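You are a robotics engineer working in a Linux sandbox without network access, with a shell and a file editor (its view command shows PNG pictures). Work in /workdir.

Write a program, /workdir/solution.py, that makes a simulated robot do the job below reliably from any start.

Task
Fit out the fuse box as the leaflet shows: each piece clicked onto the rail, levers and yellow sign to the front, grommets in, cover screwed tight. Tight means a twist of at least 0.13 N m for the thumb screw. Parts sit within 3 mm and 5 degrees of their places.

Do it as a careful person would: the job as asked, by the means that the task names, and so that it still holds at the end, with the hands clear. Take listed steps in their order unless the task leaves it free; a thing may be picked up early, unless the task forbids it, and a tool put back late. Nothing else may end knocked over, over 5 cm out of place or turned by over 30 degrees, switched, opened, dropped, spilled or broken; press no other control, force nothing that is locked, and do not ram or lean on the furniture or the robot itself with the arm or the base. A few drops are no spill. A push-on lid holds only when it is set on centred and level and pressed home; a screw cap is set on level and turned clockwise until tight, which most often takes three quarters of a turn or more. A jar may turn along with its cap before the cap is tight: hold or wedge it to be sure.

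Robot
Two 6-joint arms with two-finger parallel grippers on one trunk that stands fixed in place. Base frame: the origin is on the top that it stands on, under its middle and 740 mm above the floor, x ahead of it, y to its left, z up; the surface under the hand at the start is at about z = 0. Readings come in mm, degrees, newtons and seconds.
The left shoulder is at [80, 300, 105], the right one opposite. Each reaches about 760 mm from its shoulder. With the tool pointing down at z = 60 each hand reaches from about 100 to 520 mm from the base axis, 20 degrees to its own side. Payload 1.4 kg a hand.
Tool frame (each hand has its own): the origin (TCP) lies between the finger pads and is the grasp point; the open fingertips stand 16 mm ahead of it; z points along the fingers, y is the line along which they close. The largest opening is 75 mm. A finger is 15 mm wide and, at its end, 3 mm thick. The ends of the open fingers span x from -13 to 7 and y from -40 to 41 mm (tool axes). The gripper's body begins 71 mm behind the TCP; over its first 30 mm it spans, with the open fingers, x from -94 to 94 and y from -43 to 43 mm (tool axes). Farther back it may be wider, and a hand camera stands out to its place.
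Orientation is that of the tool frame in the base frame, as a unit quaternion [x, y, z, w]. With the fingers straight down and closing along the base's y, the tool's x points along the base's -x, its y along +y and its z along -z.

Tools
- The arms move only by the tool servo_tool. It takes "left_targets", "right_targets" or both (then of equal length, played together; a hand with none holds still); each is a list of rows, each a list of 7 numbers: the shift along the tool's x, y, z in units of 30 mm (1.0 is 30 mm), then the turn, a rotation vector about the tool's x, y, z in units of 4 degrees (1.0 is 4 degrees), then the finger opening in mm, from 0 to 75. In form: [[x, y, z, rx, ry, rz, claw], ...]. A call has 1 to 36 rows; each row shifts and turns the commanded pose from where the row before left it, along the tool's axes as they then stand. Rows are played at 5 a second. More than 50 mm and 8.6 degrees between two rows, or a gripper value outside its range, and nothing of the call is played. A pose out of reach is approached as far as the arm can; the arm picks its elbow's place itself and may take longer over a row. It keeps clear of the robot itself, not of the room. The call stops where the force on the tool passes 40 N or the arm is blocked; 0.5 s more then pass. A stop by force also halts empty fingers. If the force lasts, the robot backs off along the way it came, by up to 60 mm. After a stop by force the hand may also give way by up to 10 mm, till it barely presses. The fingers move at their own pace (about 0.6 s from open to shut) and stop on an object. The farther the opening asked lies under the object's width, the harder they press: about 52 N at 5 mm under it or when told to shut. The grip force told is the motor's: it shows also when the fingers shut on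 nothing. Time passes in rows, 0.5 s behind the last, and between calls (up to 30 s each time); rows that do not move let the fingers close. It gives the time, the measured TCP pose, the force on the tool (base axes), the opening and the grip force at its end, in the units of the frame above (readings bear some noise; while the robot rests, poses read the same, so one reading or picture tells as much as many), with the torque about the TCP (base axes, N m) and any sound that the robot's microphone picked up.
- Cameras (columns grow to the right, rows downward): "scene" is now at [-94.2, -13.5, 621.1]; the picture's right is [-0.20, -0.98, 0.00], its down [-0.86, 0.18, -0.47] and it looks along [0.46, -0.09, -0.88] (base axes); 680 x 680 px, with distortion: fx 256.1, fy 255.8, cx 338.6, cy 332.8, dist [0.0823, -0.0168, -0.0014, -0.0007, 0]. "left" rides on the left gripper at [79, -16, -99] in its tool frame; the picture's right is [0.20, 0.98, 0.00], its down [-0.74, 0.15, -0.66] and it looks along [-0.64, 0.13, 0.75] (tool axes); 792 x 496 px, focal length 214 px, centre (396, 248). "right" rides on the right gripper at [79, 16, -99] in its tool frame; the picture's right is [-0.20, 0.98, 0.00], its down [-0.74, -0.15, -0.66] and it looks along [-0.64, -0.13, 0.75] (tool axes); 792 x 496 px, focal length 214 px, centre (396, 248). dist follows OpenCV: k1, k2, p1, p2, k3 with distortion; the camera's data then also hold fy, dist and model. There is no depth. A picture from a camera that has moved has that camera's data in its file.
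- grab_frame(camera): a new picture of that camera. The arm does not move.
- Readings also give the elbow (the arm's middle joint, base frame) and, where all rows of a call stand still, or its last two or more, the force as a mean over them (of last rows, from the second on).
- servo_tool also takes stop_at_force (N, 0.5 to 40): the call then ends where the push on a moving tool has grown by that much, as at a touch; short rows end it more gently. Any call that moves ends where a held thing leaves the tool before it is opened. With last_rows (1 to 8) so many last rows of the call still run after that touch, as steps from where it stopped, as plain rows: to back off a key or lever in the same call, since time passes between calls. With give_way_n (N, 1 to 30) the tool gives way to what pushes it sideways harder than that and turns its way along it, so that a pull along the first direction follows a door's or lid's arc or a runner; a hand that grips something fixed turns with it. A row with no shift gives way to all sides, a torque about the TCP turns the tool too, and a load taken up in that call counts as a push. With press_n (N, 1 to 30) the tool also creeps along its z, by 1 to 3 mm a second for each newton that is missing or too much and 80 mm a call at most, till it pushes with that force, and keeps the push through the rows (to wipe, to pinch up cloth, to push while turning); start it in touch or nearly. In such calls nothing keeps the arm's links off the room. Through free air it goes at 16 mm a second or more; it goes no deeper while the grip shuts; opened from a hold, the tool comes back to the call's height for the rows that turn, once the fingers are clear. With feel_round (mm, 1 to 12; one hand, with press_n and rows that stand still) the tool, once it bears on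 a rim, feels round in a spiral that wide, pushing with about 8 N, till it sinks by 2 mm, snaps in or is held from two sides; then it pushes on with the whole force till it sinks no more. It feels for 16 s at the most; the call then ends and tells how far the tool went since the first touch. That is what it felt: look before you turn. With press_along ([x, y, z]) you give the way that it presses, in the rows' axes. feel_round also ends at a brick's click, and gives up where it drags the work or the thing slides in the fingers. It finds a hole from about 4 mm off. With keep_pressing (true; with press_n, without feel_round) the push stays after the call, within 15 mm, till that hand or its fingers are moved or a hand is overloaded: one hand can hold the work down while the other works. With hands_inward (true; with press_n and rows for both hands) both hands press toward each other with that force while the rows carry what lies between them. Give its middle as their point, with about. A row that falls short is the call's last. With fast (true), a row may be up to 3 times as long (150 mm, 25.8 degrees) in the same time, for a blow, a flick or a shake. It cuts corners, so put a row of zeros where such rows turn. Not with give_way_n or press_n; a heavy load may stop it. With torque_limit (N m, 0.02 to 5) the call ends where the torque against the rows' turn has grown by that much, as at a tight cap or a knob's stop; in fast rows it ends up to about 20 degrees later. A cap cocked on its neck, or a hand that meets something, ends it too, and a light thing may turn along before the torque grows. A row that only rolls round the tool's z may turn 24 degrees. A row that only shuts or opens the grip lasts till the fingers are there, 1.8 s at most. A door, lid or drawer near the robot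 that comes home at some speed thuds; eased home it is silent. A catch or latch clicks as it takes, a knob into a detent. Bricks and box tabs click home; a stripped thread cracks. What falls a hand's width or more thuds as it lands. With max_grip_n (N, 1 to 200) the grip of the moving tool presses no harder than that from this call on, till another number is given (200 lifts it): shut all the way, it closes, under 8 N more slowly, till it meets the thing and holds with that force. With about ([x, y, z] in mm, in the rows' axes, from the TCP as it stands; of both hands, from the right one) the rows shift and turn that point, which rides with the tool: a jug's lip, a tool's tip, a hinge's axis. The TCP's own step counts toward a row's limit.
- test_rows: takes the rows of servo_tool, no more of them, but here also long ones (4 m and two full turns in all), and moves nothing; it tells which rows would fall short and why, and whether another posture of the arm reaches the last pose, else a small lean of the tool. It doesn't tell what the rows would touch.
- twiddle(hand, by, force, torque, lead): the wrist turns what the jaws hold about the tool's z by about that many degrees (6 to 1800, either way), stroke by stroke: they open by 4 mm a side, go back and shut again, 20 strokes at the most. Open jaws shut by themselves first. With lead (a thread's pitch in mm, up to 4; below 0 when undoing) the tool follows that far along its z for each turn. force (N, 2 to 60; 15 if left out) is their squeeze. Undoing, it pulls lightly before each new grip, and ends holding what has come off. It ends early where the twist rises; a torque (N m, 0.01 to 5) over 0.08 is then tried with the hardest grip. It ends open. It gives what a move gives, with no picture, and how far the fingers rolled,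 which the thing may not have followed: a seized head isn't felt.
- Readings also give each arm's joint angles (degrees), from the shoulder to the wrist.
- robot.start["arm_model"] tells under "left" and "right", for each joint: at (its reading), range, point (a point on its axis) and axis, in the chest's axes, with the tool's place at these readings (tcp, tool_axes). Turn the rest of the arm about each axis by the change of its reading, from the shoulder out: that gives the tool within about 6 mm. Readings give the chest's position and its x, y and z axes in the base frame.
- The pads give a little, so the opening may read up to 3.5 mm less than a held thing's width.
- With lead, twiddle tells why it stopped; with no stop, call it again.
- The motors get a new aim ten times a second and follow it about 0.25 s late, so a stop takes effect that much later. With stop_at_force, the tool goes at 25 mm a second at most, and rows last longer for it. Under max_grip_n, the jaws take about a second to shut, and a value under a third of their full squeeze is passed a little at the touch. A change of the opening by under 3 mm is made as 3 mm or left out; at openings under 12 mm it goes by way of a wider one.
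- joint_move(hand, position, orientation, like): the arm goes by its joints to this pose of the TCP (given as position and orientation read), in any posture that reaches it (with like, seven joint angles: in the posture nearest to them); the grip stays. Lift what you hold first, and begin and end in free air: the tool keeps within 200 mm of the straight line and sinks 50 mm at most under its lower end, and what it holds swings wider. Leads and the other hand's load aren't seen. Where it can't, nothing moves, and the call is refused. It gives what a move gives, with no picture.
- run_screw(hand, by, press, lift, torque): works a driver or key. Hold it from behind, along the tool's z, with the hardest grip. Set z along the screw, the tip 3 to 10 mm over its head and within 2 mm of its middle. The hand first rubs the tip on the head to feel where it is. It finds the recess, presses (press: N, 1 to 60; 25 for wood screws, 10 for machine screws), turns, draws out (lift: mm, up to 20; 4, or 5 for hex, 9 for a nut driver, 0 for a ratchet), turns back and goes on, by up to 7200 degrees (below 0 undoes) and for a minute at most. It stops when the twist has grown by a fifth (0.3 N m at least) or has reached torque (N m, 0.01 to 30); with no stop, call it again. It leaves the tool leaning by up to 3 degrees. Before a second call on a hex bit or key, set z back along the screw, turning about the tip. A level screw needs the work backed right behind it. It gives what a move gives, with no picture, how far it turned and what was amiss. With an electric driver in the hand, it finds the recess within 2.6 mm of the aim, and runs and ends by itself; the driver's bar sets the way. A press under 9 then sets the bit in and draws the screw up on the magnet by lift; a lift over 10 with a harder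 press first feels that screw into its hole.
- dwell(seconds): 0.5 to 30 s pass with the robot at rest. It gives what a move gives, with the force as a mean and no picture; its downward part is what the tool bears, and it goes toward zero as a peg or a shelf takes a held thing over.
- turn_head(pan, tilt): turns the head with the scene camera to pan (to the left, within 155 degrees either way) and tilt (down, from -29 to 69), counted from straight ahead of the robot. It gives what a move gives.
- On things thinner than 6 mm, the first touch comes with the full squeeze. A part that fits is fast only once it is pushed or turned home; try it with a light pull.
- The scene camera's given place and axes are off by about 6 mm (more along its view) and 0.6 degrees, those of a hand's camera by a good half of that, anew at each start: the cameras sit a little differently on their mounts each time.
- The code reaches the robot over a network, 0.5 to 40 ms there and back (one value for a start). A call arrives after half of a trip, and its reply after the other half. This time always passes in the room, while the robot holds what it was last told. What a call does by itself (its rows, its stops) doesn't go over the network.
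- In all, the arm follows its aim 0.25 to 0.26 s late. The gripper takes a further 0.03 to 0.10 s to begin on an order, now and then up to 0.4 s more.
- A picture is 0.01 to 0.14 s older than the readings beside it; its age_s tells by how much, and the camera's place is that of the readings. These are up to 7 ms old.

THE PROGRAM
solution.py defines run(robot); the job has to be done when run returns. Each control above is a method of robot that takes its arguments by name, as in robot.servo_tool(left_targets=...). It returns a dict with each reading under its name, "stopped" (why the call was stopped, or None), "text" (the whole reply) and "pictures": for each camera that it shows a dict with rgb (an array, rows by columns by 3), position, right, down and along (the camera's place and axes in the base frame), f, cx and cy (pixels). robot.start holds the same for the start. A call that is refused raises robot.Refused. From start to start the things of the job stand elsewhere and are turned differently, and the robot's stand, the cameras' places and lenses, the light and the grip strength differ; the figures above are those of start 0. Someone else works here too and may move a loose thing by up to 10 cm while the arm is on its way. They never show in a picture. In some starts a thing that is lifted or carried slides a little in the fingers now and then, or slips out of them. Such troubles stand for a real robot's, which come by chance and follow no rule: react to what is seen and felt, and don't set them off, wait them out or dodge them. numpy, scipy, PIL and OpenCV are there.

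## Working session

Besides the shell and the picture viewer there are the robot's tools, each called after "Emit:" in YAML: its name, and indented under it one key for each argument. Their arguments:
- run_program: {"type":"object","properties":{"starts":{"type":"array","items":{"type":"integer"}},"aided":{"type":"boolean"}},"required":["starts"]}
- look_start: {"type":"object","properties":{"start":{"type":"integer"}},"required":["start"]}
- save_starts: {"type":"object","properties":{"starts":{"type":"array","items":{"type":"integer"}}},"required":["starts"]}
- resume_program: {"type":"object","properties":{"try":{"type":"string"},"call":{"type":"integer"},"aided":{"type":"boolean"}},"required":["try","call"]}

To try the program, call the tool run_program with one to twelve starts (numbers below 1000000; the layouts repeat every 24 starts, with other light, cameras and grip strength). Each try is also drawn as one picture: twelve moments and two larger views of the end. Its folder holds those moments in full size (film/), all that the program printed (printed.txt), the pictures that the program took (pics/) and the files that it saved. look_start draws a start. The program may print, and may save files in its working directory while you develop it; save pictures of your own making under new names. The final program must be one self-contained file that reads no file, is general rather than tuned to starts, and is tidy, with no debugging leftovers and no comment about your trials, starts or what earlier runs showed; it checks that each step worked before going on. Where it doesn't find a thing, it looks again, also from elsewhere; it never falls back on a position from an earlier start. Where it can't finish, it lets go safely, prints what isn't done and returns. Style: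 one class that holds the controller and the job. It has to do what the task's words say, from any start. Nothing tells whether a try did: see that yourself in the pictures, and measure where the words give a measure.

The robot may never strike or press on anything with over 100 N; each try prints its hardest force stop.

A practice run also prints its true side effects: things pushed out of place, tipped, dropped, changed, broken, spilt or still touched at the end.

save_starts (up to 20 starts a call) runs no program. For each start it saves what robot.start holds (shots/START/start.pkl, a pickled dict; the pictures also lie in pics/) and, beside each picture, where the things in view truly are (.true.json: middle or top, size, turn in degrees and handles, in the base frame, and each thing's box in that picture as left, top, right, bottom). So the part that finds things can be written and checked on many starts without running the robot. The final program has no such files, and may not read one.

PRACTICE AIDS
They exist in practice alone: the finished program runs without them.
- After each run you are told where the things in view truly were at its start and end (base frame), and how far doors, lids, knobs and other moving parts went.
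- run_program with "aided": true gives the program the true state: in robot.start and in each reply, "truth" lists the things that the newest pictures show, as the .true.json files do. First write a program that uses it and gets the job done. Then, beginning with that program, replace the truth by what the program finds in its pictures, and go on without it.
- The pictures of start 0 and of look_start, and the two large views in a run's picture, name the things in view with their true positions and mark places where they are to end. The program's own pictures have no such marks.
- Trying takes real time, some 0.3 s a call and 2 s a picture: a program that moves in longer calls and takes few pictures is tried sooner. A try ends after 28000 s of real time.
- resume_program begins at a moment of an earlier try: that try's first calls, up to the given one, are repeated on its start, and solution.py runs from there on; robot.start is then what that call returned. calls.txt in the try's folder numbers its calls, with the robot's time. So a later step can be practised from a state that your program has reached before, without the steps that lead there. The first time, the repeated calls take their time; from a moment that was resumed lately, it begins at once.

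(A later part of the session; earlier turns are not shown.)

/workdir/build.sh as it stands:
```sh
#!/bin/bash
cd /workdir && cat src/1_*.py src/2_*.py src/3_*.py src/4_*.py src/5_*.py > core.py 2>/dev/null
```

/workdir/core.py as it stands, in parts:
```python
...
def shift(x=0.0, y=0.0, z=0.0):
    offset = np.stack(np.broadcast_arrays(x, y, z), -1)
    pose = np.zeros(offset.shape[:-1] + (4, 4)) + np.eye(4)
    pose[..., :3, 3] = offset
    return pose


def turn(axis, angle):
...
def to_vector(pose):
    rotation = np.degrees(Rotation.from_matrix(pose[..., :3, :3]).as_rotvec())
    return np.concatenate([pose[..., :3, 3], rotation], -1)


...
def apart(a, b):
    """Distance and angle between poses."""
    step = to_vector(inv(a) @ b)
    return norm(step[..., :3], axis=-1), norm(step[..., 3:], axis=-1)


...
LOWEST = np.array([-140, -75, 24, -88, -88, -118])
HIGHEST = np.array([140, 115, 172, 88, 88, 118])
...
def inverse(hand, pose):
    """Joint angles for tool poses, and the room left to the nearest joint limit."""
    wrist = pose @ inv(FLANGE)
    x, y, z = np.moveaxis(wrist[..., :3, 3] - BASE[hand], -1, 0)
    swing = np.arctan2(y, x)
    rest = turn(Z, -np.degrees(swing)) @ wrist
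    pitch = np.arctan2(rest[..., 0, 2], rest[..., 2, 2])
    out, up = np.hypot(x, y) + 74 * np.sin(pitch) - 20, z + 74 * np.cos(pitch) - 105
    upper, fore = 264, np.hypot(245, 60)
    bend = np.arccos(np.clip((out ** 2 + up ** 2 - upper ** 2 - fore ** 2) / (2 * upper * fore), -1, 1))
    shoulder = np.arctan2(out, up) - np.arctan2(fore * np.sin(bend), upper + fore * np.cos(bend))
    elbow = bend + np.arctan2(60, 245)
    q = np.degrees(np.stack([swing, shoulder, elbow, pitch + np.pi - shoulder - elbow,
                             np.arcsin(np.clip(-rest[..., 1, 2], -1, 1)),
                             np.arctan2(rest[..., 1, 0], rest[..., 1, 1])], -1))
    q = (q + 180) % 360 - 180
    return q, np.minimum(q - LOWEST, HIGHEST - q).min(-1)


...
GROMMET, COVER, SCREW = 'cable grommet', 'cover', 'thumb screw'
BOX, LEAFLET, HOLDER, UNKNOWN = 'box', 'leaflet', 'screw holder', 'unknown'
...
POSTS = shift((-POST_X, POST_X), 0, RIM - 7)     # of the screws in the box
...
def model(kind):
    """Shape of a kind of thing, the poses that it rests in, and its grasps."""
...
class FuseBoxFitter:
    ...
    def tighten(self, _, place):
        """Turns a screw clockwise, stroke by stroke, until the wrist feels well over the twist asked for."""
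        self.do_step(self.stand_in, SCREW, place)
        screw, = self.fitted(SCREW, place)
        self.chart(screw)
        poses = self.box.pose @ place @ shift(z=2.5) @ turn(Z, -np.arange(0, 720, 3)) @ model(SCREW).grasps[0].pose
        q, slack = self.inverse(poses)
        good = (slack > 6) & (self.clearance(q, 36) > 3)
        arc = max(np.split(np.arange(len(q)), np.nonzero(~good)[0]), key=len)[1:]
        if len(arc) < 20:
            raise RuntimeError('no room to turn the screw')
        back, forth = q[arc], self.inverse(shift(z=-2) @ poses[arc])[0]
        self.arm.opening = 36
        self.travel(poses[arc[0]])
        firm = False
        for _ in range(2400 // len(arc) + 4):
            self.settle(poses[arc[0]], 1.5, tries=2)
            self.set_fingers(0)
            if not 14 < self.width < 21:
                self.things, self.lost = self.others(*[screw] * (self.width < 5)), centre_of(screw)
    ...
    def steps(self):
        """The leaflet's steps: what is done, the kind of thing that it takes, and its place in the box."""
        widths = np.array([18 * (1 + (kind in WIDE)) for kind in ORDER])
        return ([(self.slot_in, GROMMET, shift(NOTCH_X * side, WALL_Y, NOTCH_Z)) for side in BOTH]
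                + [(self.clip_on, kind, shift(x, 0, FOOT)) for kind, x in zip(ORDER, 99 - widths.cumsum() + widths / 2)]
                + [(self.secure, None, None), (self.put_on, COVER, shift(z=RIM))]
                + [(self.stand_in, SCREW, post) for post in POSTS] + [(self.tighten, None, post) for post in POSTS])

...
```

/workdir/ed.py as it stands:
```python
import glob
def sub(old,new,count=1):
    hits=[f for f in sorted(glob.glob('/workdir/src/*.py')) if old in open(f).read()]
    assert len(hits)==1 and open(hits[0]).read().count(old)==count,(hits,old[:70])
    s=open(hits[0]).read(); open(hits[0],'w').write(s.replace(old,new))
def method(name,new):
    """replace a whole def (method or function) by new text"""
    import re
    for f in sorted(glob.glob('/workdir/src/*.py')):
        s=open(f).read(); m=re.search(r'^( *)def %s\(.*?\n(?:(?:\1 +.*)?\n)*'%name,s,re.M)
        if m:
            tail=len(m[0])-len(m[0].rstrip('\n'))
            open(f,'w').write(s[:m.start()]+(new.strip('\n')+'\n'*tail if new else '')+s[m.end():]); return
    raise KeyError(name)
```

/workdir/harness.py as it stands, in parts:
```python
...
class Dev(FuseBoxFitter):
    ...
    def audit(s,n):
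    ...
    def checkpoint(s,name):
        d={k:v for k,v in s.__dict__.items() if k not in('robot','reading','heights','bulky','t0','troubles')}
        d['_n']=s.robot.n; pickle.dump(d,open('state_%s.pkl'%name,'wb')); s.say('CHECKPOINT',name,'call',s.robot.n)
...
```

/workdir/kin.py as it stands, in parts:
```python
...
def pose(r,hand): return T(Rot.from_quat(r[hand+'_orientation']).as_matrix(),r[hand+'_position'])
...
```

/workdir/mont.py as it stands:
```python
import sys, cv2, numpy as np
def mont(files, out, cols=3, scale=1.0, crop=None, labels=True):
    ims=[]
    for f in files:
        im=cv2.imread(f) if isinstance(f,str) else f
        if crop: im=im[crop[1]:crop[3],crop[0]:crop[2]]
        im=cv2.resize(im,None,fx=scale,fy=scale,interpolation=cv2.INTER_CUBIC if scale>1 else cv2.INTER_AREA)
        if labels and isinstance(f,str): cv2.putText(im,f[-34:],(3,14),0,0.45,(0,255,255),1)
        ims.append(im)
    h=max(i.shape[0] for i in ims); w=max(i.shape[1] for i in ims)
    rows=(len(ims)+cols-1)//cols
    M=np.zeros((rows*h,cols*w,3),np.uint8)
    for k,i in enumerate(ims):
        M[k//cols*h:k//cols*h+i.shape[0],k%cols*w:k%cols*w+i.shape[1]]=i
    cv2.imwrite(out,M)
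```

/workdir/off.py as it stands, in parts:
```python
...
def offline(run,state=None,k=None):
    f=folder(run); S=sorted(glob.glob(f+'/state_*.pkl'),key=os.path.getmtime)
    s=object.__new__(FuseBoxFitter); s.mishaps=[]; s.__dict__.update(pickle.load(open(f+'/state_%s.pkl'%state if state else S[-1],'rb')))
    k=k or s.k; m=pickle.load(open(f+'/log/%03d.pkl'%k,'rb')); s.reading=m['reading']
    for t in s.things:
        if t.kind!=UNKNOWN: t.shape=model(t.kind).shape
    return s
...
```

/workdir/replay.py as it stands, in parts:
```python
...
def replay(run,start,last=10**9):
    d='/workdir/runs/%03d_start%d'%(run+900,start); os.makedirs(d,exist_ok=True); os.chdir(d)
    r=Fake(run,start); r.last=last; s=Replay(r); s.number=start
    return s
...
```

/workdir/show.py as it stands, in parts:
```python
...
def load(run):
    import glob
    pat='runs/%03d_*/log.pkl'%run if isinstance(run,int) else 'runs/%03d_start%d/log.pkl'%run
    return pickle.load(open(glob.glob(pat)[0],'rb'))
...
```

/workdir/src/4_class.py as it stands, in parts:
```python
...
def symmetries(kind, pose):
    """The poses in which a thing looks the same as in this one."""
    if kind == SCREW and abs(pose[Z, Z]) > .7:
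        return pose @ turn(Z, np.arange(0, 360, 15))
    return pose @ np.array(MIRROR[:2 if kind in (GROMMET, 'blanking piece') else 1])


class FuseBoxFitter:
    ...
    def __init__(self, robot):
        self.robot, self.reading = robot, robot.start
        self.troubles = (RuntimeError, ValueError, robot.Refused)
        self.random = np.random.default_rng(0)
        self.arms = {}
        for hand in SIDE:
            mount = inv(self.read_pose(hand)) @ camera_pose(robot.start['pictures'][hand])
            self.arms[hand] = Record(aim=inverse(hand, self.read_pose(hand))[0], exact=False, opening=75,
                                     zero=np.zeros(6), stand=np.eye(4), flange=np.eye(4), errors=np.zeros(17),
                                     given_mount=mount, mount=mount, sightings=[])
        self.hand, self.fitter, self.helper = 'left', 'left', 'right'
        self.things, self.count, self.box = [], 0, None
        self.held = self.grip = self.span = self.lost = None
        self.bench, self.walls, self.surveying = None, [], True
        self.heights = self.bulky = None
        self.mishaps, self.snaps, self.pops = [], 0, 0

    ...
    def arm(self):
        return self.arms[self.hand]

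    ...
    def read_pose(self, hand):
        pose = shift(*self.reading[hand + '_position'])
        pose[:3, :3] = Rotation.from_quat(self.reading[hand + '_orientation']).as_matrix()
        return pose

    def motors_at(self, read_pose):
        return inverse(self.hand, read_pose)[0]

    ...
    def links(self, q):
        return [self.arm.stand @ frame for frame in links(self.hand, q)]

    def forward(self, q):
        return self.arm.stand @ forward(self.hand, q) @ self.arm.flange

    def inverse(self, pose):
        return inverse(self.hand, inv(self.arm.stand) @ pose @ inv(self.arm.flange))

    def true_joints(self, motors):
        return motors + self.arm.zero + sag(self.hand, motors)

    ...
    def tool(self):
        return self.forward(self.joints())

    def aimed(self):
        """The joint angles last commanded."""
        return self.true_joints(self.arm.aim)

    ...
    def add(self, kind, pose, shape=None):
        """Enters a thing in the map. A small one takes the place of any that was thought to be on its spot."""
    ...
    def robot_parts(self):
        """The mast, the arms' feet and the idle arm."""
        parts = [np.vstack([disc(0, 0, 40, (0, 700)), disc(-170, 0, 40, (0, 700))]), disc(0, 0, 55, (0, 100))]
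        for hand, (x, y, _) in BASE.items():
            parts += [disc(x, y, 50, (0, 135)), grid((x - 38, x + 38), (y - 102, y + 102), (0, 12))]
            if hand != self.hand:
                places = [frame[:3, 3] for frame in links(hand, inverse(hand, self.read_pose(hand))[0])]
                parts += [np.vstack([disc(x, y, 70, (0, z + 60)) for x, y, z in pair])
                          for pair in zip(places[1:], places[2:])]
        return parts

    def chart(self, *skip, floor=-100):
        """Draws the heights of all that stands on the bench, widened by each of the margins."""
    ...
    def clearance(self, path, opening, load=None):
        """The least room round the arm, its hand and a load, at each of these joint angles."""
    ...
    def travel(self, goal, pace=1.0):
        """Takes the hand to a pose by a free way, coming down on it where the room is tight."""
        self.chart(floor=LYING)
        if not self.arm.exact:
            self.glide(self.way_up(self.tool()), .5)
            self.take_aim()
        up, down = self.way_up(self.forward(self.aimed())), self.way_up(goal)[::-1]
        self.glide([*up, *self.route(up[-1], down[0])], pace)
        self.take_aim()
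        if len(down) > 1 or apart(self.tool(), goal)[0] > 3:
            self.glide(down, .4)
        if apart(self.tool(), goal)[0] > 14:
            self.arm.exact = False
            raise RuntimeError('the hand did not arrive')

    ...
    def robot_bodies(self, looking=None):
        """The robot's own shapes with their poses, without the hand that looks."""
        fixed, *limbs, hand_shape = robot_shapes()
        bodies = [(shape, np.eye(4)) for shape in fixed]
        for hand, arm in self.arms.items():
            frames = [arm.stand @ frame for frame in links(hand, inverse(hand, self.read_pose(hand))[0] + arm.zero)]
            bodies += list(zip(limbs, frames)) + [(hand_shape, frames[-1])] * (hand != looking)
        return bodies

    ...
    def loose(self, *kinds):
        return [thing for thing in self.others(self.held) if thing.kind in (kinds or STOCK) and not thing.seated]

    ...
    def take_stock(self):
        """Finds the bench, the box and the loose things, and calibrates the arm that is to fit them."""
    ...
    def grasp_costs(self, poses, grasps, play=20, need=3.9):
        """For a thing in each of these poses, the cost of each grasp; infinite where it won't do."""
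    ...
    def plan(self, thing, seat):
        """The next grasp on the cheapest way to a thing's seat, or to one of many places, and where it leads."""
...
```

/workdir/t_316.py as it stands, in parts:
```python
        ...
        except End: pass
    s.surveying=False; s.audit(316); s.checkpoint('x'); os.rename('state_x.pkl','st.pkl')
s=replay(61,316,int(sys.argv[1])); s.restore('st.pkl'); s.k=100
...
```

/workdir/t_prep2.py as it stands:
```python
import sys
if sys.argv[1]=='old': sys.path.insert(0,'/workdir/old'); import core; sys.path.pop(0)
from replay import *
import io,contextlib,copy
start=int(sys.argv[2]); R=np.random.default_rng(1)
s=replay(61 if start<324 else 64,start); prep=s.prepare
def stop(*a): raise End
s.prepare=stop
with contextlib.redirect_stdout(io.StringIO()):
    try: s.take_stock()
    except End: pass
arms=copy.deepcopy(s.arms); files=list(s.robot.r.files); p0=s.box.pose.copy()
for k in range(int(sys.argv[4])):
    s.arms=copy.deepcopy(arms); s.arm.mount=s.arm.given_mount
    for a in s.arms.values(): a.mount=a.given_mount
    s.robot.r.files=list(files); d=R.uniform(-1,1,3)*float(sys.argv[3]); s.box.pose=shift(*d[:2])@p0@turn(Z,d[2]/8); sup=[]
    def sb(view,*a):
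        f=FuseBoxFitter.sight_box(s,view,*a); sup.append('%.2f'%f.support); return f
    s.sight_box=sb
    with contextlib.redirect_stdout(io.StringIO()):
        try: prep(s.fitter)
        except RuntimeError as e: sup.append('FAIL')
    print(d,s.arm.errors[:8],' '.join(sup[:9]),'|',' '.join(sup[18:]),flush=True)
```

```bash
cd /workdir && (timeout 560 sh -c 'python t_prep2.py new 312 0 1; python t_prep2.py new 317 0 1; python t_prep2.py new 324 0 1' > /tmp/a.txt 2>&1 & timeout 560 sh -c 'python t_prep2.py new 331 0 1; python t_prep2.py new 333 0 1; python t_prep2.py new 325 0 1' > /tmp/b.txt 2>&1; wait); cut -c1-80 /tmp/a.txt /tmp/b.txt; python - <<'EOF'
import pickle
s=pickle.load(open('/workdir/shots/329/start.pkl','rb'))
m=s['arm_model']['left']
print([j['range'] for j in m['joints']] if 'joints' in m else m)
EOF
grep -h "errors" runs/0[45]*/log.txt runs/060*/log.txt 2>/dev/null | head -3 | cut -c1-200; sed -n 1,74p harness.py | cut -c1-220 | grep -n "def \|errors"
```

```text
[ 0.  0. -0.] [ -0.3   0.4   0.9  -1.1   2.9  -1.2 -10.3  -0.9] 0.71 0.85 0.80 0
[ 0.  0. -0.] [  0.3  -0.    0.7  -1.4  -1.9   1.6 -14.3   3.3] 0.86 0.86 0.85 0
[ 0.  0. -0.] [-0.1  0.1  0.4  1.   0.4 -0.3 12.3 -2.8] 0.72 0.94 0.90 0.81 0.83
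[ 0.  0. -0.] [-0.2  0.   0.3 -1.3  0.6  1.8 -6.3 -6.1] 0.78 0.82 0.87 0.79 0.85
[ 0.  0. -0.] [ 0.8  0.1  0.6  1.7 -2.5 -0.8 11.1  0.9] 0.71 0.76 0.81 0.77 0.77
[ 0.  0. -0.] [ 0.9  0.3  0.9  0.6 -2.1 -2.5  3.5  0.5] 0.82 0.87 0.85 0.76 0.77
{'at': [0.38, 25.11, 0.0, 74.25, 80.83, 89.8, 0.42], 'range': [[-148.0, 173.0], [-88.0, 118.0], [0.0, 0.0], [2.0, 175.0], [-88.0, 88.0], [2.0, 178.0], [-118.0, 118.0]], 'point': [[60.0, 300.0, -40.9], [80.0, 299.8, 0.0], [80.0, 299.8, 0.0], [192.0, 299.1, 239.1], [443.5, 297.4, 258.4], [482.8, 297.2, 184.3], [443.2, 297.3, 149.1]], 'axis': [[0.0, 0.0, -1.0], [0.0067, 1.0, 0.0], [0.0, 0.0, 0.0], [0.0067, 1.0, 0.0], [0.0067, 1.0, 0.0], [1.0, -0.0067, -0.0033], [0.0033, 0.0034, 1.0]], 'slides': [False, False, False, False, False, False, False], 'tcp': [398.7, 296.8, 18.3], 'tool_axes': [[-1.0, -0.0006, 0.0033], [-0.0006, 1.0, -0.0034], [-0.0033, -0.0034, -1.0]]}
9:def true_pose(t):
15:def fmt(M):
19:    def __init__(s,robot): s.r=robot; s.start=robot.start; s.Refused=robot.Refused; s.n=0; s.pics=0; s.truth=None; s.clock=robot.start['clock']
20:    def __getattr__(s,name):
22:        def g(**kw):
31:    def __init__(s,robot):
36:    def play(s,path,**o):
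41:    def say(s,*a): print('%d t%.0f'%(s.robot.n,s.robot.clock),*a,flush=True)
42:    def record(s,view,cam):
48:    def dump(s,view): pickle.dump(view.meta,open('log/%03d.pkl'%view.k,'wb'))
49:    def note(s,view,kind,pose): view.meta['fits'].append((kind,pose)); s.dump(view)
50:    def look(s):
52:    def look_round(s,*a):
56:    def identify(s,view,place):
61:    def audit(s,n):
71:    def truly(s,thing):
```

```bash
cd /workdir && cat > e2.py <<'EOF'
from ed import *
sub('''    def inverse(self, pose):
        return inverse(self.hand, inv(self.arm.stand) @ pose @ inv(self.arm.flange))
''','''    def inverse(self, pose):
        """Joint angles for tool poses, and the room left to the nearest joint limit."""
        q = inverse(self.hand, inv(self.arm.stand) @ pose @ inv(self.arm.flange))
        return q, np.minimum(q - self.arm.zero - LOWEST, HIGHEST + self.arm.zero - q).min(-1)
''')
sub('''    """Joint angles for tool poses, and the room left to the nearest joint limit."""
    wrist =''','''    """Joint angles for tool poses."""
    wrist =''')
sub('''    q = (q + 180) % 360 - 180
    return q, np.minimum(q - LOWEST, HIGHEST - q).min(-1)
''','''    return (q + 180) % 360 - 180
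''')
sub("aim=inverse(hand, self.read_pose(hand))[0], exact","aim=inverse(hand, self.read_pose(hand)), exact")
sub("return inverse(self.hand, read_pose)[0]","return inverse(self.hand, read_pose)")
sub("links(hand, inverse(hand, self.read_pose(hand))[0])]","links(hand, inverse(hand, self.read_pose(hand)))]")
sub("links(hand, inverse(hand, self.read_pose(hand))[0] + arm.zero)]","links(hand, inverse(hand, self.read_pose(hand)) + arm.zero)]")
sub("        if apart(self.tool(), goal)[0] > 14:\n            self.arm.exact","        if apart(self.tool(), self.forward(self.aimed()))[0] > 14:\n            self.arm.exact")
EOF
python e2.py && ./build.sh && grep -n "[^.]inverse(" src/*.py harness.py replay.py | cut -c1-160; cat t_smoke.py | head -30; grep -h -o "leaflet middle \[[^]]*\]" /dev/null; python - <<'EOF'
import json,glob
seen={}
for p in glob.glob('/workdir/shots/*/pics/000_scene.true.json'):
    st=int(p.split('/')[3]); T=json.load(open(p)); T=T if isinstance(T,list) else T.get('things',T)
    for t in T:
        if t.get('name')=='leaflet': seen[st%24]=[round(x) for x in t['middle'][:2]]
print(sorted(seen.items()))
EOF
```

```text
src/1_geometry.py:139:def inverse(hand, pose):
src/4_class.py:63:            self.arms[hand] = Record(aim=inverse(hand, self.read_pose(hand)), exact=False, opening=75,
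src/4_class.py:89:        return inverse(self.hand, read_pose)
src/4_class.py:100:    def inverse(self, pose):
src/4_class.py:102:        q = inverse(self.hand, inv(self.arm.stand) @ pose @ inv(self.arm.flange))
src/4_class.py:240:                places = [frame[:3, 3] for frame in links(hand, inverse(hand, self.read_pose(hand)))]
src/4_class.py:378:            frames = [arm.stand @ frame for frame in links(hand, inverse(hand, self.read_pose(hand)) + arm.zero)]
from off import *
run='60:85'; f=folder(run); s=offline(run,'stock'); s.fitter=s.hand; s.helper='right'; s.lost=np.array([300,200,0.]); k=s.k-2
m=pickle.load(open(f+'/log/%03d.pkl'%k,'rb')); view=load(run,k); view=view[0] if isinstance(view,tuple) else view
view.own=[(gripper(m['hand'],round(m['width'])),m['tool'])]; n=len(s.things)
s.surveying=True; print(len(s.scan(view,np.zeros(3),2000)),n,len(s.things))
s.things=[t for t in s.things if t.kind not in CAPS]; n=len(s.things); print(len(s.scan(view,np.zeros(3),2000)),n,len(s.things)); s.surveying=False
print(s.hiding_places()[:3]); s.mishaps=[s.tool()]
g=s.loose(GROMMET)[0]; print(s.plan(g,s.box.pose@s.steps()[0][2]).cost,s.plan_snatch(g).cost,len(s.steps()),s.steps()[-1][2][:3,3],s.steps()[-2][2][:3,3])Traceback (most recent call last):
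  File "<stdin>", line 6, in <module>
KeyError: 'middle'
```

```bash
cd /workdir && ls runs/05[6-9]*/state_stock.pkl runs/060*/state_stock.pkl | wc -l; ls -d runs/059* | head -3; cat > t_zero.py <<'EOF'
from off import *
import io,contextlib
seen=set()
for f in sorted(glob.glob('/workdir/runs/0[56]*/state_stock.pkl'))[::-1]:
    r,st=map(int,re.findall(r'(\d+)_start(\d+)',f)[0])
    if st%24 in seen or st%2!=int(sys.argv[1]): continue
    seen.add(st%24)
    with contextlib.redirect_stdout(io.StringIO()): s=offline('%d:%d'%(r,st),'stock')
    s.mishaps=[]; z0=s.arm.zero.copy(); s.things=[t for t in s.things if t.kind in (BOX,LEAFLET)]; s.chart()
    row=[]
    for z in ((0,0,0),(-6,0,0),(-6,5,6),(-6,-5,-6),(6,5,-6)):
        s.arm.zero=np.r_[0,0,0,z]; C=[]
        for act,kind,place in s.steps():
            if kind:
                g=model(kind).grasps
                C.append((s.grasp_costs(symmetries(kind,s.box.pose@place),g,12)+[0 if x.seats else np.inf for x in g]).min())
        A=[]
        for place in POSTS:
            poses = s.box.pose @ place @ shift(z=2.5) @ turn(Z, -np.arange(0, 720, 3)) @ model(SCREW).grasps[0].pose
            q, slack = s.inverse(poses); good = (slack > 6) & (s.clearance(q, 36) > 3)
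            A.append(len(max(np.split(np.arange(len(q)), np.nonzero(~good)[0]), key=len)[1:]))
        C=np.array(C); row.append('%.1f%s a%d,%d'%(C[np.isfinite(C)].max(),'' if np.isfinite(C).all() else 'INF%s'%np.nonzero(~np.isfinite(C))[0],*A))
    print(st%24,s.hand[0],to_vector(s.box.pose)[[0,1,5]].round(),z0[3:].round(1),' | '.join(row),flush=True)
EOF
(timeout 560 python t_zero.py 0 > /tmp/a.txt 2>&1 & timeout 560 python t_zero.py 1 > /tmp/b.txt 2>&1; wait); cut -c1-200 /tmp/a.txt /tmp/b.txt
```

```text
12
runs/059_start75
22 l [281. 349. -90.] [-2.  -2.1  3.8] 2.3 a80,81 | 2.7 a80,81 | 2.7 a80,81 | 2.7 a80,81 | 2.1 a80,81
20 l [288. 348. -91.] [-3.6  0.1 -0.2] 2.3 a79,80 | 2.7 a79,80 | 2.7 a79,80 | 2.7 a80,81 | 2.1 a80,81
18 l [290. 345. -90.] [-1.4 -0.1 -0.2] 2.2 a80,81 | 2.7 a80,81 | 2.7 a80,81 | 2.7 a80,80 | 2.1 a80,80
16 l [285. 343. -91.] [-0.8 -1.8  0.9] 2.3 a80,80 | 2.7 a80,80 | 2.7 a80,80 | 2.7 a79,80 | 2.1 a79,80
14 l [276. 362. -90.] [-2.4  0.7 -2.8] 2.3 a80,81 | 2.7 a80,81 | 2.7 a80,80 | 2.7 a79,81 | 2.1 a79,81
12 l [231. 298. -90.] [ 1.   0.5 -0.4] 2.6 a81,82 | 3.3 a81,82 | 3.3 a81,81 | 3.3 a82,82 | 2.2 a82,82
10 l [234. 293. -90.] [-4.4  0.7  0.5] 2.4 a81,81 | 3.0 a81,81 | 3.0 a81,81 | 3.0 a81,81 | 2.2 a81,81
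8 l [299. 352. -91.] [ 2.1  0.2 -1.1] 2.3 a80,81 | 2.7 a80,81 | 2.7 a80,81 | 2.7 a80,81 | 2.1 a80,81
6 l [284. 347. -90.] [ 1.8  1.3 -1.6] 2.3 a80,81 | 2.8 a80,81 | 2.8 a80,81 | 2.8 a80,82 | 2.1 a80,82
4 l [285. 345. -89.] [-3.   1.3  1.9] 2.2 a80,80 | 2.7 a80,80 | 2.7 a80,80 | 2.7 a80,80 | 2.1 a80,80
0 r [ 364. -175.  -45.] [-1.1  2.9 -1.4] 2.9 a79,20 | 5.0 a79,1 | 5.0 a79,2 | 5.0 a79,3 | 2.3 a79,78
23 l [289. 352. -90.] [-0.5 -1.3  0.9] 2.3 a80,81 | 2.8 a80,81 | 2.8 a80,81 | 2.8 a79,80 | 2.1 a79,80
21 l [283. 342. -90.] [ 1.9 -2.5 -0.7] 2.3 a80,81 | 2.7 a80,81 | 2.7 a80,81 | 2.7 a80,81 | 2.1 a80,81
19 l [280. 343. -90.] [-1.2  0.7  2.3] 2.3 a80,80 | 2.7 a80,80 | 2.7 a80,80 | 2.7 a79,81 | 2.1 a79,81
17 l [241. 297. -90.] [-4.9 -1.1 -6.1] 2.4 a81,81 | 3.0 a81,81 | 3.0 a81,81 | 3.0 a81,81 | 2.2 a81,81
15 l [277. 340. -90.] [ 0.6 -0.7  4.1] 2.3 a80,81 | 2.7 a80,81 | 2.7 a79,81 | 2.7 a80,81 | 2.1 a80,81
13 l [287. 345. -90.] [ 0.7 -2.2 -2.5] 2.3 a79,81 | 2.7 a79,81 | 2.7 a80,81 | 2.7 a79,81 | 2.1 a79,81
11 l [289. 355. -90.] [-1.4  0.6  1.2] 2.3 a79,80 | 2.7 a79,80 | 2.7 a80,80 | 2.7 a79,80 | 2.1 a79,80
9 l [291. 352. -90.] [ 0.7 -1.7  1. ] 2.2 a79,81 | 2.7 a79,81 | 2.7 a80,81 | 2.7 a79,81 | 2.1 a79,81
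7 l [282. 352. -90.] [-2.2  0.9  3.1] 2.3 a79,80 | 2.7 a79,80 | 2.7 a79,80 | 2.7 a80,80 | 2.1 a80,80
5 r [ 288. -355.  -89.] [-1.6 -1.8  1.6] 2.4 a80,79 | 2.7 a80,79 | 2.7 a80,79 | 2.7 a80,80 | 2.3 a80,80
3 l [287. 347. -90.] [-0.7  0.2  0.1] 2.3 a80,81 | 2.7 a80,81 | 2.7 a80,81 | 2.7 a80,80 | 2.1 a80,80
1 l [291. 346. -90.] [-0.7 -1.3  1.9] 2.3 a80,81 | 2.7 a80,81 | 2.7 a80,81 | 2.7 a80,81 | 2.1 a80,81
ls: cannot access 'runs/05[6-9]*/state_stock.pkl': No such file or directory
```

```bash
cd /workdir && cat > e2.py <<'EOF'
from ed import *
sub('''        good = (slack > 6) & (self.clearance(q, 36) > 3)
        arc = max(np.split(np.arange(len(q)), np.nonzero(~good)[0]), key=len)[1:]
        if len(arc) < 20:
            raise RuntimeError('no room to turn the screw')
''','''        slack[self.clearance(q, 36) <= 3] = 0
        for least in (6, 4, 2.5, 1):
            arc = max(np.split(np.arange(len(q)), np.nonzero(slack < least)[0]), key=len)[1:]
            if len(arc) > 35:
                break
        if len(arc) < 12:
            raise RuntimeError('no room to turn the screw')
''')
EOF
python e2.py && ./build.sh && cat > t_zero2.py <<'EOF'
from off import *
import io,contextlib
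f=[f for f in sorted(glob.glob('/workdir/runs/0[56]*/state_stock.pkl')) if int(re.findall(r'start(\d+)',f)[0])%24==0][-1]
r,st=map(int,re.findall(r'(\d+)_start(\d+)',f)[0])
s=offline('%d:%d'%(r,st),'stock'); s.mishaps=[]; T=s.things
s.things=[t for t in s.things if t.kind in (BOX,LEAFLET)]; s.chart()
for z in (2,0,-2,-4,-6,-8):
    s.arm.zero=np.r_[0,0,0,z,0,0]
    poses = s.box.pose @ POSTS[1] @ shift(z=2.5) @ turn(Z, -np.arange(0, 720, 3)) @ model(SCREW).grasps[0].pose
    q, slack = s.inverse(poses); slack[s.clearance(q,36)<=3]=0
    print(z,[len(max(np.split(np.arange(len(q)), np.nonzero(slack < least)[0]), key=len)[1:]) for least in (6,4,2.5,1)],q[:,3].min().round(1),q[:,3].max().round(1))
s.things=T
for z in (0,-6):
    s.arm.zero=np.r_[0,0,0,z,0,0]; out=[]
    for act,kind,place in s.steps():
        if kind:
            with contextlib.redirect_stdout(io.StringIO()): out.append('%s %s'%(kind[:5],['%.0f'%s.plan(t,s.box.pose@place).cost for t in s.loose(kind)]))
    print(z,' '.join(out).replace("'",""))
EOF
timeout 500 python t_zero2.py | tail -9
```

```text
2 [27, 79, 81, 81] 73.4 86.0
0 [20, 28, 35, 81] 73.4 86.0
-2 [14, 21, 27, 33] 73.4 86.0
-4 [8, 15, 21, 25] 73.4 86.0
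-6 [1, 9, 15, 19] 73.4 86.0
-8 [0, 2, 9, 13] 73.4 86.0
0 cable [inf, inf] cable [inf, inf] red i [inf, inf] yello [inf] orang [5] purpl [33] blue  [34] black [inf] green [34, 31] green [34, 32] blank [34] cover [4] thumb [11, 11] thumb [11, 11]
-6 cable [inf, inf] cable [inf, inf] red i [inf, inf] yello [inf] orang [5] purpl [34] blue  [35] black [inf] green [35, 32] green [35, 33] blank [35] cover [5] thumb [11, 11] thumb [11, 11]
```

```bash
cd /workdir && grep grab_frame runs/064_start331/calls.txt | awk '{printf "%s:%d ",$1,$2}'; echo; ls runs/064_start331/pics/*.png | sed 's/.*\///; s/_left.png//' | sort -n | tr '\n' ' '; cat mont.py
```

```text
2:2 4:4 6:5 12:14 14:16 16:17 23:42 25:44 26:44 29:48 32:52 35:75 38:85 41:119 44:124 48:131 51:136 54:156 58:194 61:231 64:267 68:290 71:325 75:339 85:356 105:387 117:406 133:436 143:455 151:468 154:477 164:498 178:530 186:548 190:558 201:577 209:590 212:598 222:618 236:648 245:664 249:673 261:694 269:706 272:714 283:732 297:760 308:779 316:791 319:799 330:819 344:847 355:864 361:874 365:884 375:903 383:914 387:923 397:941 412:972 423:989 429:999 432:1005 444:1029 458:1053 472:1077 486:1101 505:1142 511:1152 514:1161 517:1169 526:1187 541:1220 552:1239 560:1251 563:1260 574:1278 588:1307 599:1323 605:1331 609:1339 620:1360 628:1370 631:1379 641:1398 655:1421 667:1440 681:1464 691:1482 706:1509 717:1529 741:1575 751:1591 
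000 000_right.png 000_scene.png 002_scene.png 004_scene.png 006_scene.png 013_scene.png 015_scene.png 017_scene.png 026 028 029 033 036 041 045 049 053 057 061 065 070 074 078 083 087 091 102 124 137 154 165 173 177 187 202 211 215 227 236 239 249 264 274 278 291 299 302 314 328 340 348 351 363 377 389 395 399 410 418 422 432 448 459 466 469 481 496 510 524 544 550 553 557 566 581 593 601 604 615 630 641 647 651 662 671 674 684 698 711 725 735 750 762 786 796 import sys, cv2, numpy as np
def mont(files, out, cols=3, scale=1.0, crop=None, labels=True):
    ims=[]
    for f in files:
        im=cv2.imread(f) if isinstance(f,str) else f
        if crop: im=im[crop[1]:crop[3],crop[0]:crop[2]]
        im=cv2.resize(im,None,fx=scale,fy=scale,interpolation=cv2.INTER_CUBIC if scale>1 else cv2.INTER_AREA)
        if labels and isinstance(f,str): cv2.putText(im,f[-34:],(3,14),0,0.45,(0,255,255),1)
        ims.append(im)
    h=max(i.shape[0] for i in ims); w=max(i.shape[1] for i in ims)
    rows=(len(ims)+cols-1)//cols
    M=np.zeros((rows*h,cols*w,3),np.uint8)
    for k,i in enumerate(ims):
        M[k//cols*h:k//cols*h+i.shape[0],k%cols*w:k%cols*w+i.shape[1]]=i
    cv2.imwrite(out,M)
```

```bash
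cd /workdir && python -c "
from mont import mont
mont(['runs/064_start331/pics/%03d_left.png'%k for k in (459,466,469,481,496,510,524,544,550,553,557,566)],'v/a.png',3,1.1,(170,0,620,330))"; sed -n '455,506p' runs/064_start331/calls.txt | awk '{printf "%s:%s:%s ",$1,$2,substr($4,1,1)}'
```

```text
455:1050.3:s 456:1051.9:s 457:1053.6:s 458:1053.9:g 459:1058.6:s 460:1060.2:s 461:1061.7:s 462:1063.2:s 463:1064.8:s 464:1066.5:s 465:1068.0:s 466:1069.6:s 467:1071.2:s 468:1072.6:s 469:1074.3:s 470:1075.9:s 471:1077.4:s 472:1077.6:g 473:1082.5:s 474:1084.2:s 475:1085.7:s 476:1087.3:s 477:1088.9:s 478:1090.4:s 479:1092.0:s 480:1093.5:s 481:1095.1:s 482:1096.5:s 483:1098.2:s 484:1099.8:s 485:1101.3:s 486:1101.5:g 487:1106.6:s 488:1108.2:s 489:1110.0:s 490:1111.5:s 491:1113.1:s 492:1114.7:s 493:1116.2:s 494:1117.9:s 495:1119.5:s 496:1121.0:s 497:1122.7:s 498:1124.3:s 499:1125.8:s 500:1133.2:s 501:1134.1:j 502:1140.0:s 503:1141.0:j 504:1142.6:s 505:1142.8:g 506:1146.6:s 
```

View /workdir/v/a.png

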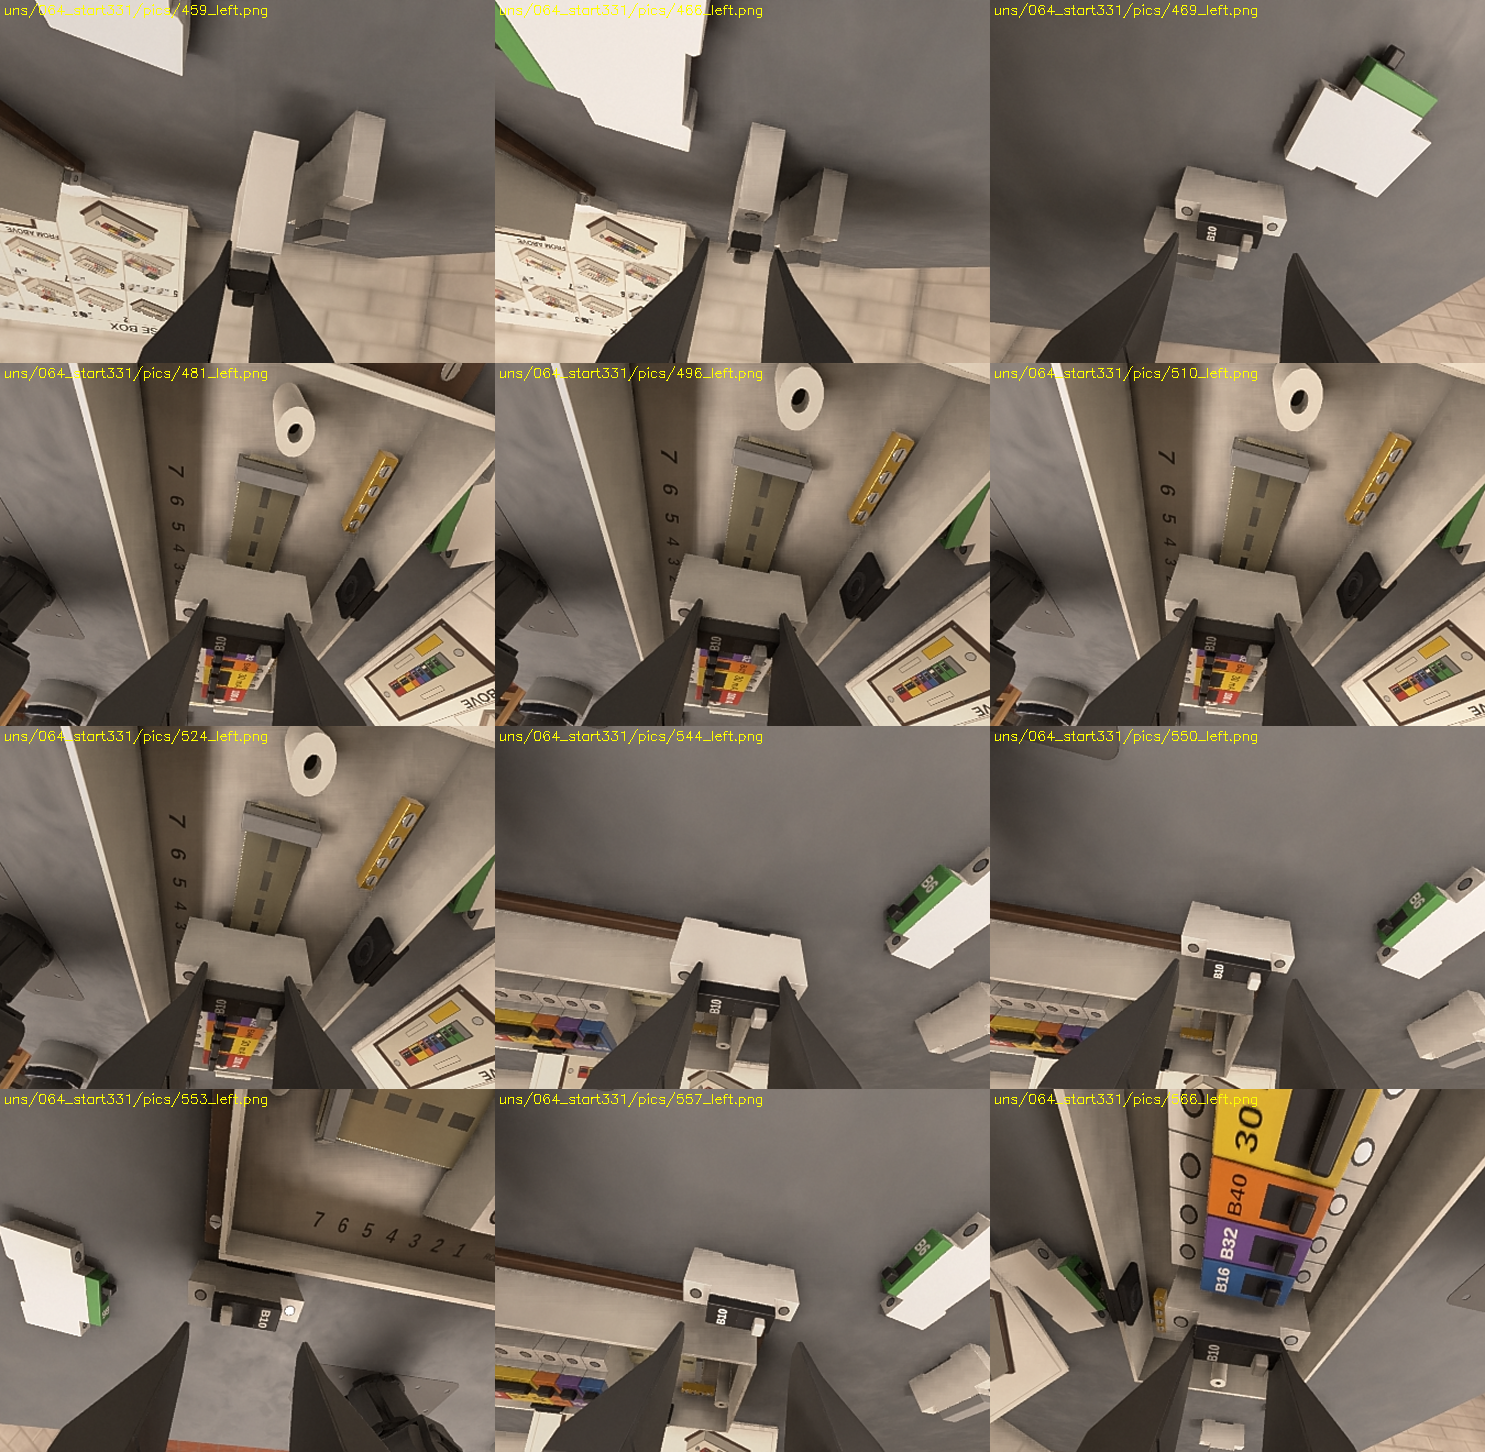

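```bash
cd /workdir && cat > t_331.py <<'EOF'
from replay import *
import io,contextlib
s=replay(64,331,91)
with contextlib.redirect_stdout(io.StringIO()) as o:
    try: s.take_stock()
    except End: pass
print('\n'.join(l[:200] for l in o.getvalue().split('\n') if 'blac' in l))
s.surveying=False; s.audit(331); s.checkpoint('x'); os.rename('state_x.pkl','st.pkl')
EOF
timeout 550 python t_331.py 2>&1 | tail -30; grep -n "check_facing\|\.facing" src/*.py | cut -c1-150; grep -n "def measure_grip" -A22 src/4_class.py; grep -n -i "lever" src/2_shapes.py | cut -c1-160
```

```text
24 t0 #18 id [235.6 870. ] 272 -> black shed trip | red  0.41/135/0.46/1.0 blac 0.82/201/0.84/1.0 cabl 0.43/80/0.25/0.5
  map box [280.1 343.   35.1]
  map leaflet  err [-1.9 -6.9 -0.5] [-89.7   0.    0. ] | y-90 t0 f0.0
  map black sh err [-5.6 -7.6 -1.2] [-26.3   0.3  -0.1] | y-26 t0 f5.5
  map blanking err [-5.8 -7.2 -0.3] [85.5  0.3 -0.3] | y-94 t0 f0.0
  map orange c err [-6.9 -7.1 -1.5] [-81.6  90. ] | y-81 t90 f1.7
  map red isol err [-4.8 -7.3 -0.5] [-63.9  90. ] | y-63 t90 f4.7
  map blue hea err [-6.3 -7.3 -1. ] [-39.5  90. ] | y-39 t90 f0.1
  map yellow t err [-8.5 -6.8  0.1] [-97.9  90. ] | y-98 t90 f1.5
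  map cover    err [-5.1 -8.1 -0.2] [3.5 0.2 0.1] | y4 t0 f4.6
  map cable gr err [-5.1 -7.6 -0.6] [162.5   0.    0. ] | y-18 t0 f0.0
  map green li err [-6.5 -7.4  0. ] [-99.6  90. ] | y-99 t90 f8.2
  map purple r err [-6.5 -7.6 -0.7] [-134.   90.] | y-134 t90 f5.2
  map green li err [-4.4 -7.  -0.3] [-152.3  -90. ] | y-152 t90 f0.3
  map cable gr err [-4.3 -8.3  0.4] [52.5 -0.1  0.1] | y-128 t0 f0.0
  map screw holder [215.4 -98.    6.3]
  map thumb sc err [-5.  -8.  -1.2] [89.5  0.1  0.2] | y-90 t0 f0.0
  map thumb sc err [-4.  -7.9 -1.1] [89.5  0.1  0.1] | y-90 t0 f0.0
  missing set() bench 0.0 [ 709 1079  100  400] 1
28 t0 CHECKPOINT x call 28
src/4_class.py:619:            self.check_facing(view, thing)
src/4_class.py:629:    def check_facing(self, view, thing):
src/4_class.py:633:            thing.facing += difference(view, thing.shape, thing.pose, other, self.around(view, thing))
src/4_class.py:634:            if thing.facing < 0:
src/4_class.py:635:                thing.pose, thing.facing = other, -thing.facing
src/4_class.py:751:                self.check_facing(view, self.add(found.kind, found.pose))
src/4_class.py:890:                        self.check_facing(view, thing)
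637:    def measure_grip(self, view):
638-        """Finds how the held thing sits in the fingers. It may have slid or pivoted between them."""
639-        def merit(found):
640-            way, angle = apart(view.tool, found.pose @ inv(self.grip))
641-            return found.count ** .25 * found.support / (1 + .3 * (angle > 6) + min(way, 10) / 30)
642-
643-        thing, axes = self.held, view.tool @ turn(X, 90)
644-        others, pivoted = self.around(view, thing), about((-1, 0, 7), turn(Y, (0, -12, 12, -24, 24)))
645-        fits = [track(view, thing.shape, pose, others, IN_HAND, axes) for pose in view.tool @ pivoted @ self.grip]
646-        if thing.kind == SCREW:
647-            fits += [fit(view, thing.shape, view.tool @ self.grip, others, IN_HAND, axes, start, (3, 2, 2))
648-                     for start in view.tool @ shift(*grid(range(-6, 7, 3), (0,), range(-6, 7, 3)).T) @ self.grip]
649-        best = max(fits, key=merit)
650-        if best.support > .4:
651-            thing.pose, self.grip = best.pose, inv(view.tool) @ best.pose
652-        return best
653-
654-    # ------------------------------------------------------------ finding the things
655-
656-    def loose(self, *kinds):
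657-        return [thing for thing in self.others(self.held) if thing.kind in (kinds or STOCK) and not thing.seated]
658-
659-    def missing(self):
102:    """The first part is the coloured cap; the lever is towards -y."""
232:            lever = abs((grasp.pose @ inv(FLANGE) - grasp.pose)[X, 3])
233:            grasp.seats = side is MIRROR[0] and grasp.lean >= -24 and lever < 85
234:            grasp.cost += grasp.seats * lever / 40
```

```bash
cd /workdir && python -c "
from mont import mont
mont(['runs/064_start331/pics/%03d_left.png'%k for k in (418,422,432,448)],'v/a.png',2,.9)"; sed -n 1,140p src/2_shapes.py | grep -n "def piece" -A32
```

```text
101:def piece_parts(kind):
102-    """The first part is the coloured cap; the lever is towards -y."""
103-    half = half_width(kind)
104-    xs = (-half, half)
105-    parts = [(grid(xs, (-22.5, 22.5), (52, NOSE)), CAPS[kind]), (grid(xs, (-40.5, 40.5), (4, SHOULDER)), WHITE),
106-             (grid(xs, (-22.5, 22.5), (SHOULDER - 1, 52)), WHITE)]
107-    for s in BOTH:
108-        foot = ((40.5, 0), (40.5, 5), (17.9, 5), (17.9, 1.5), (19.4, 0))
109-        parts.append((np.array([(x, s * y, z) for x in xs for y, z in foot]), WHITE))
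110-    if kind != 'blanking piece':
111-        parts += [(grid((4.2 - half, half - 4.2), (-15.7, -9.2), (NOSE, 69.7)),
112-                   WHITE if kind == 'black shed trip' else BLACK),
113-                  (decal((2.8 - half, half - 2.8), (-17, 2), NOSE), BLACK)]
114-        parts += [(disc(x, 32 * s, 4.2, (SHOULDER, SHOULDER + .05), 10), DARK)
115-                  for s in BOTH for x in ((-9, 9) if kind in WIDE else (0,))]
116-    return parts
117-
118-
119-def box_parts():
120-    height = (12, RIM)
121-    parts = [(grid((-165, 165), (-85, 85), (0, 12.4)), (.36, .22, .15)),
122-             (grid((-149, 149), (-74, 74), (12, FLOOR)), (.68, .68, .66)),
123-             (grid((-150, 150), (-75, -72), height), WHITE), (grid((-150, 150), (72, 75), (12, 46.2)), WHITE),
124-             (grid((-47.2, 47.2), (72, 75), (44, RIM)), WHITE),
125-             (grid((-109, 109), (-17.5, 17.5), (RAIL_TOP - 2, RAIL_TOP)), (.52, .49, .34))]
126-    for s in BOTH:
127-        parts += [(grid((150 * s, 147 * s), (-75, 75), height), WHITE),
128-                  (grid((72.8 * s, 150 * s), (72, 75), (44, RIM)), WHITE),
129-                  (disc(POST_X * s, 0, 7.2, height), WHITE), (disc(POST_X * s, 0, 2.5, (RIM, RIM + .05), 10), BLACK),
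130-                  (grid((100 * s, 106.5 * s), (-20, 20), (RAIL_TOP - 1, 35.2)), (.5, .5, .52))]
131-    return parts + [(decal((18 * k - 6, 18 * k + 6), (-2.5, 2.5), RAIL_TOP), (.36, .35, .31)) for k in range(-5, 6)]
132-
133-
```

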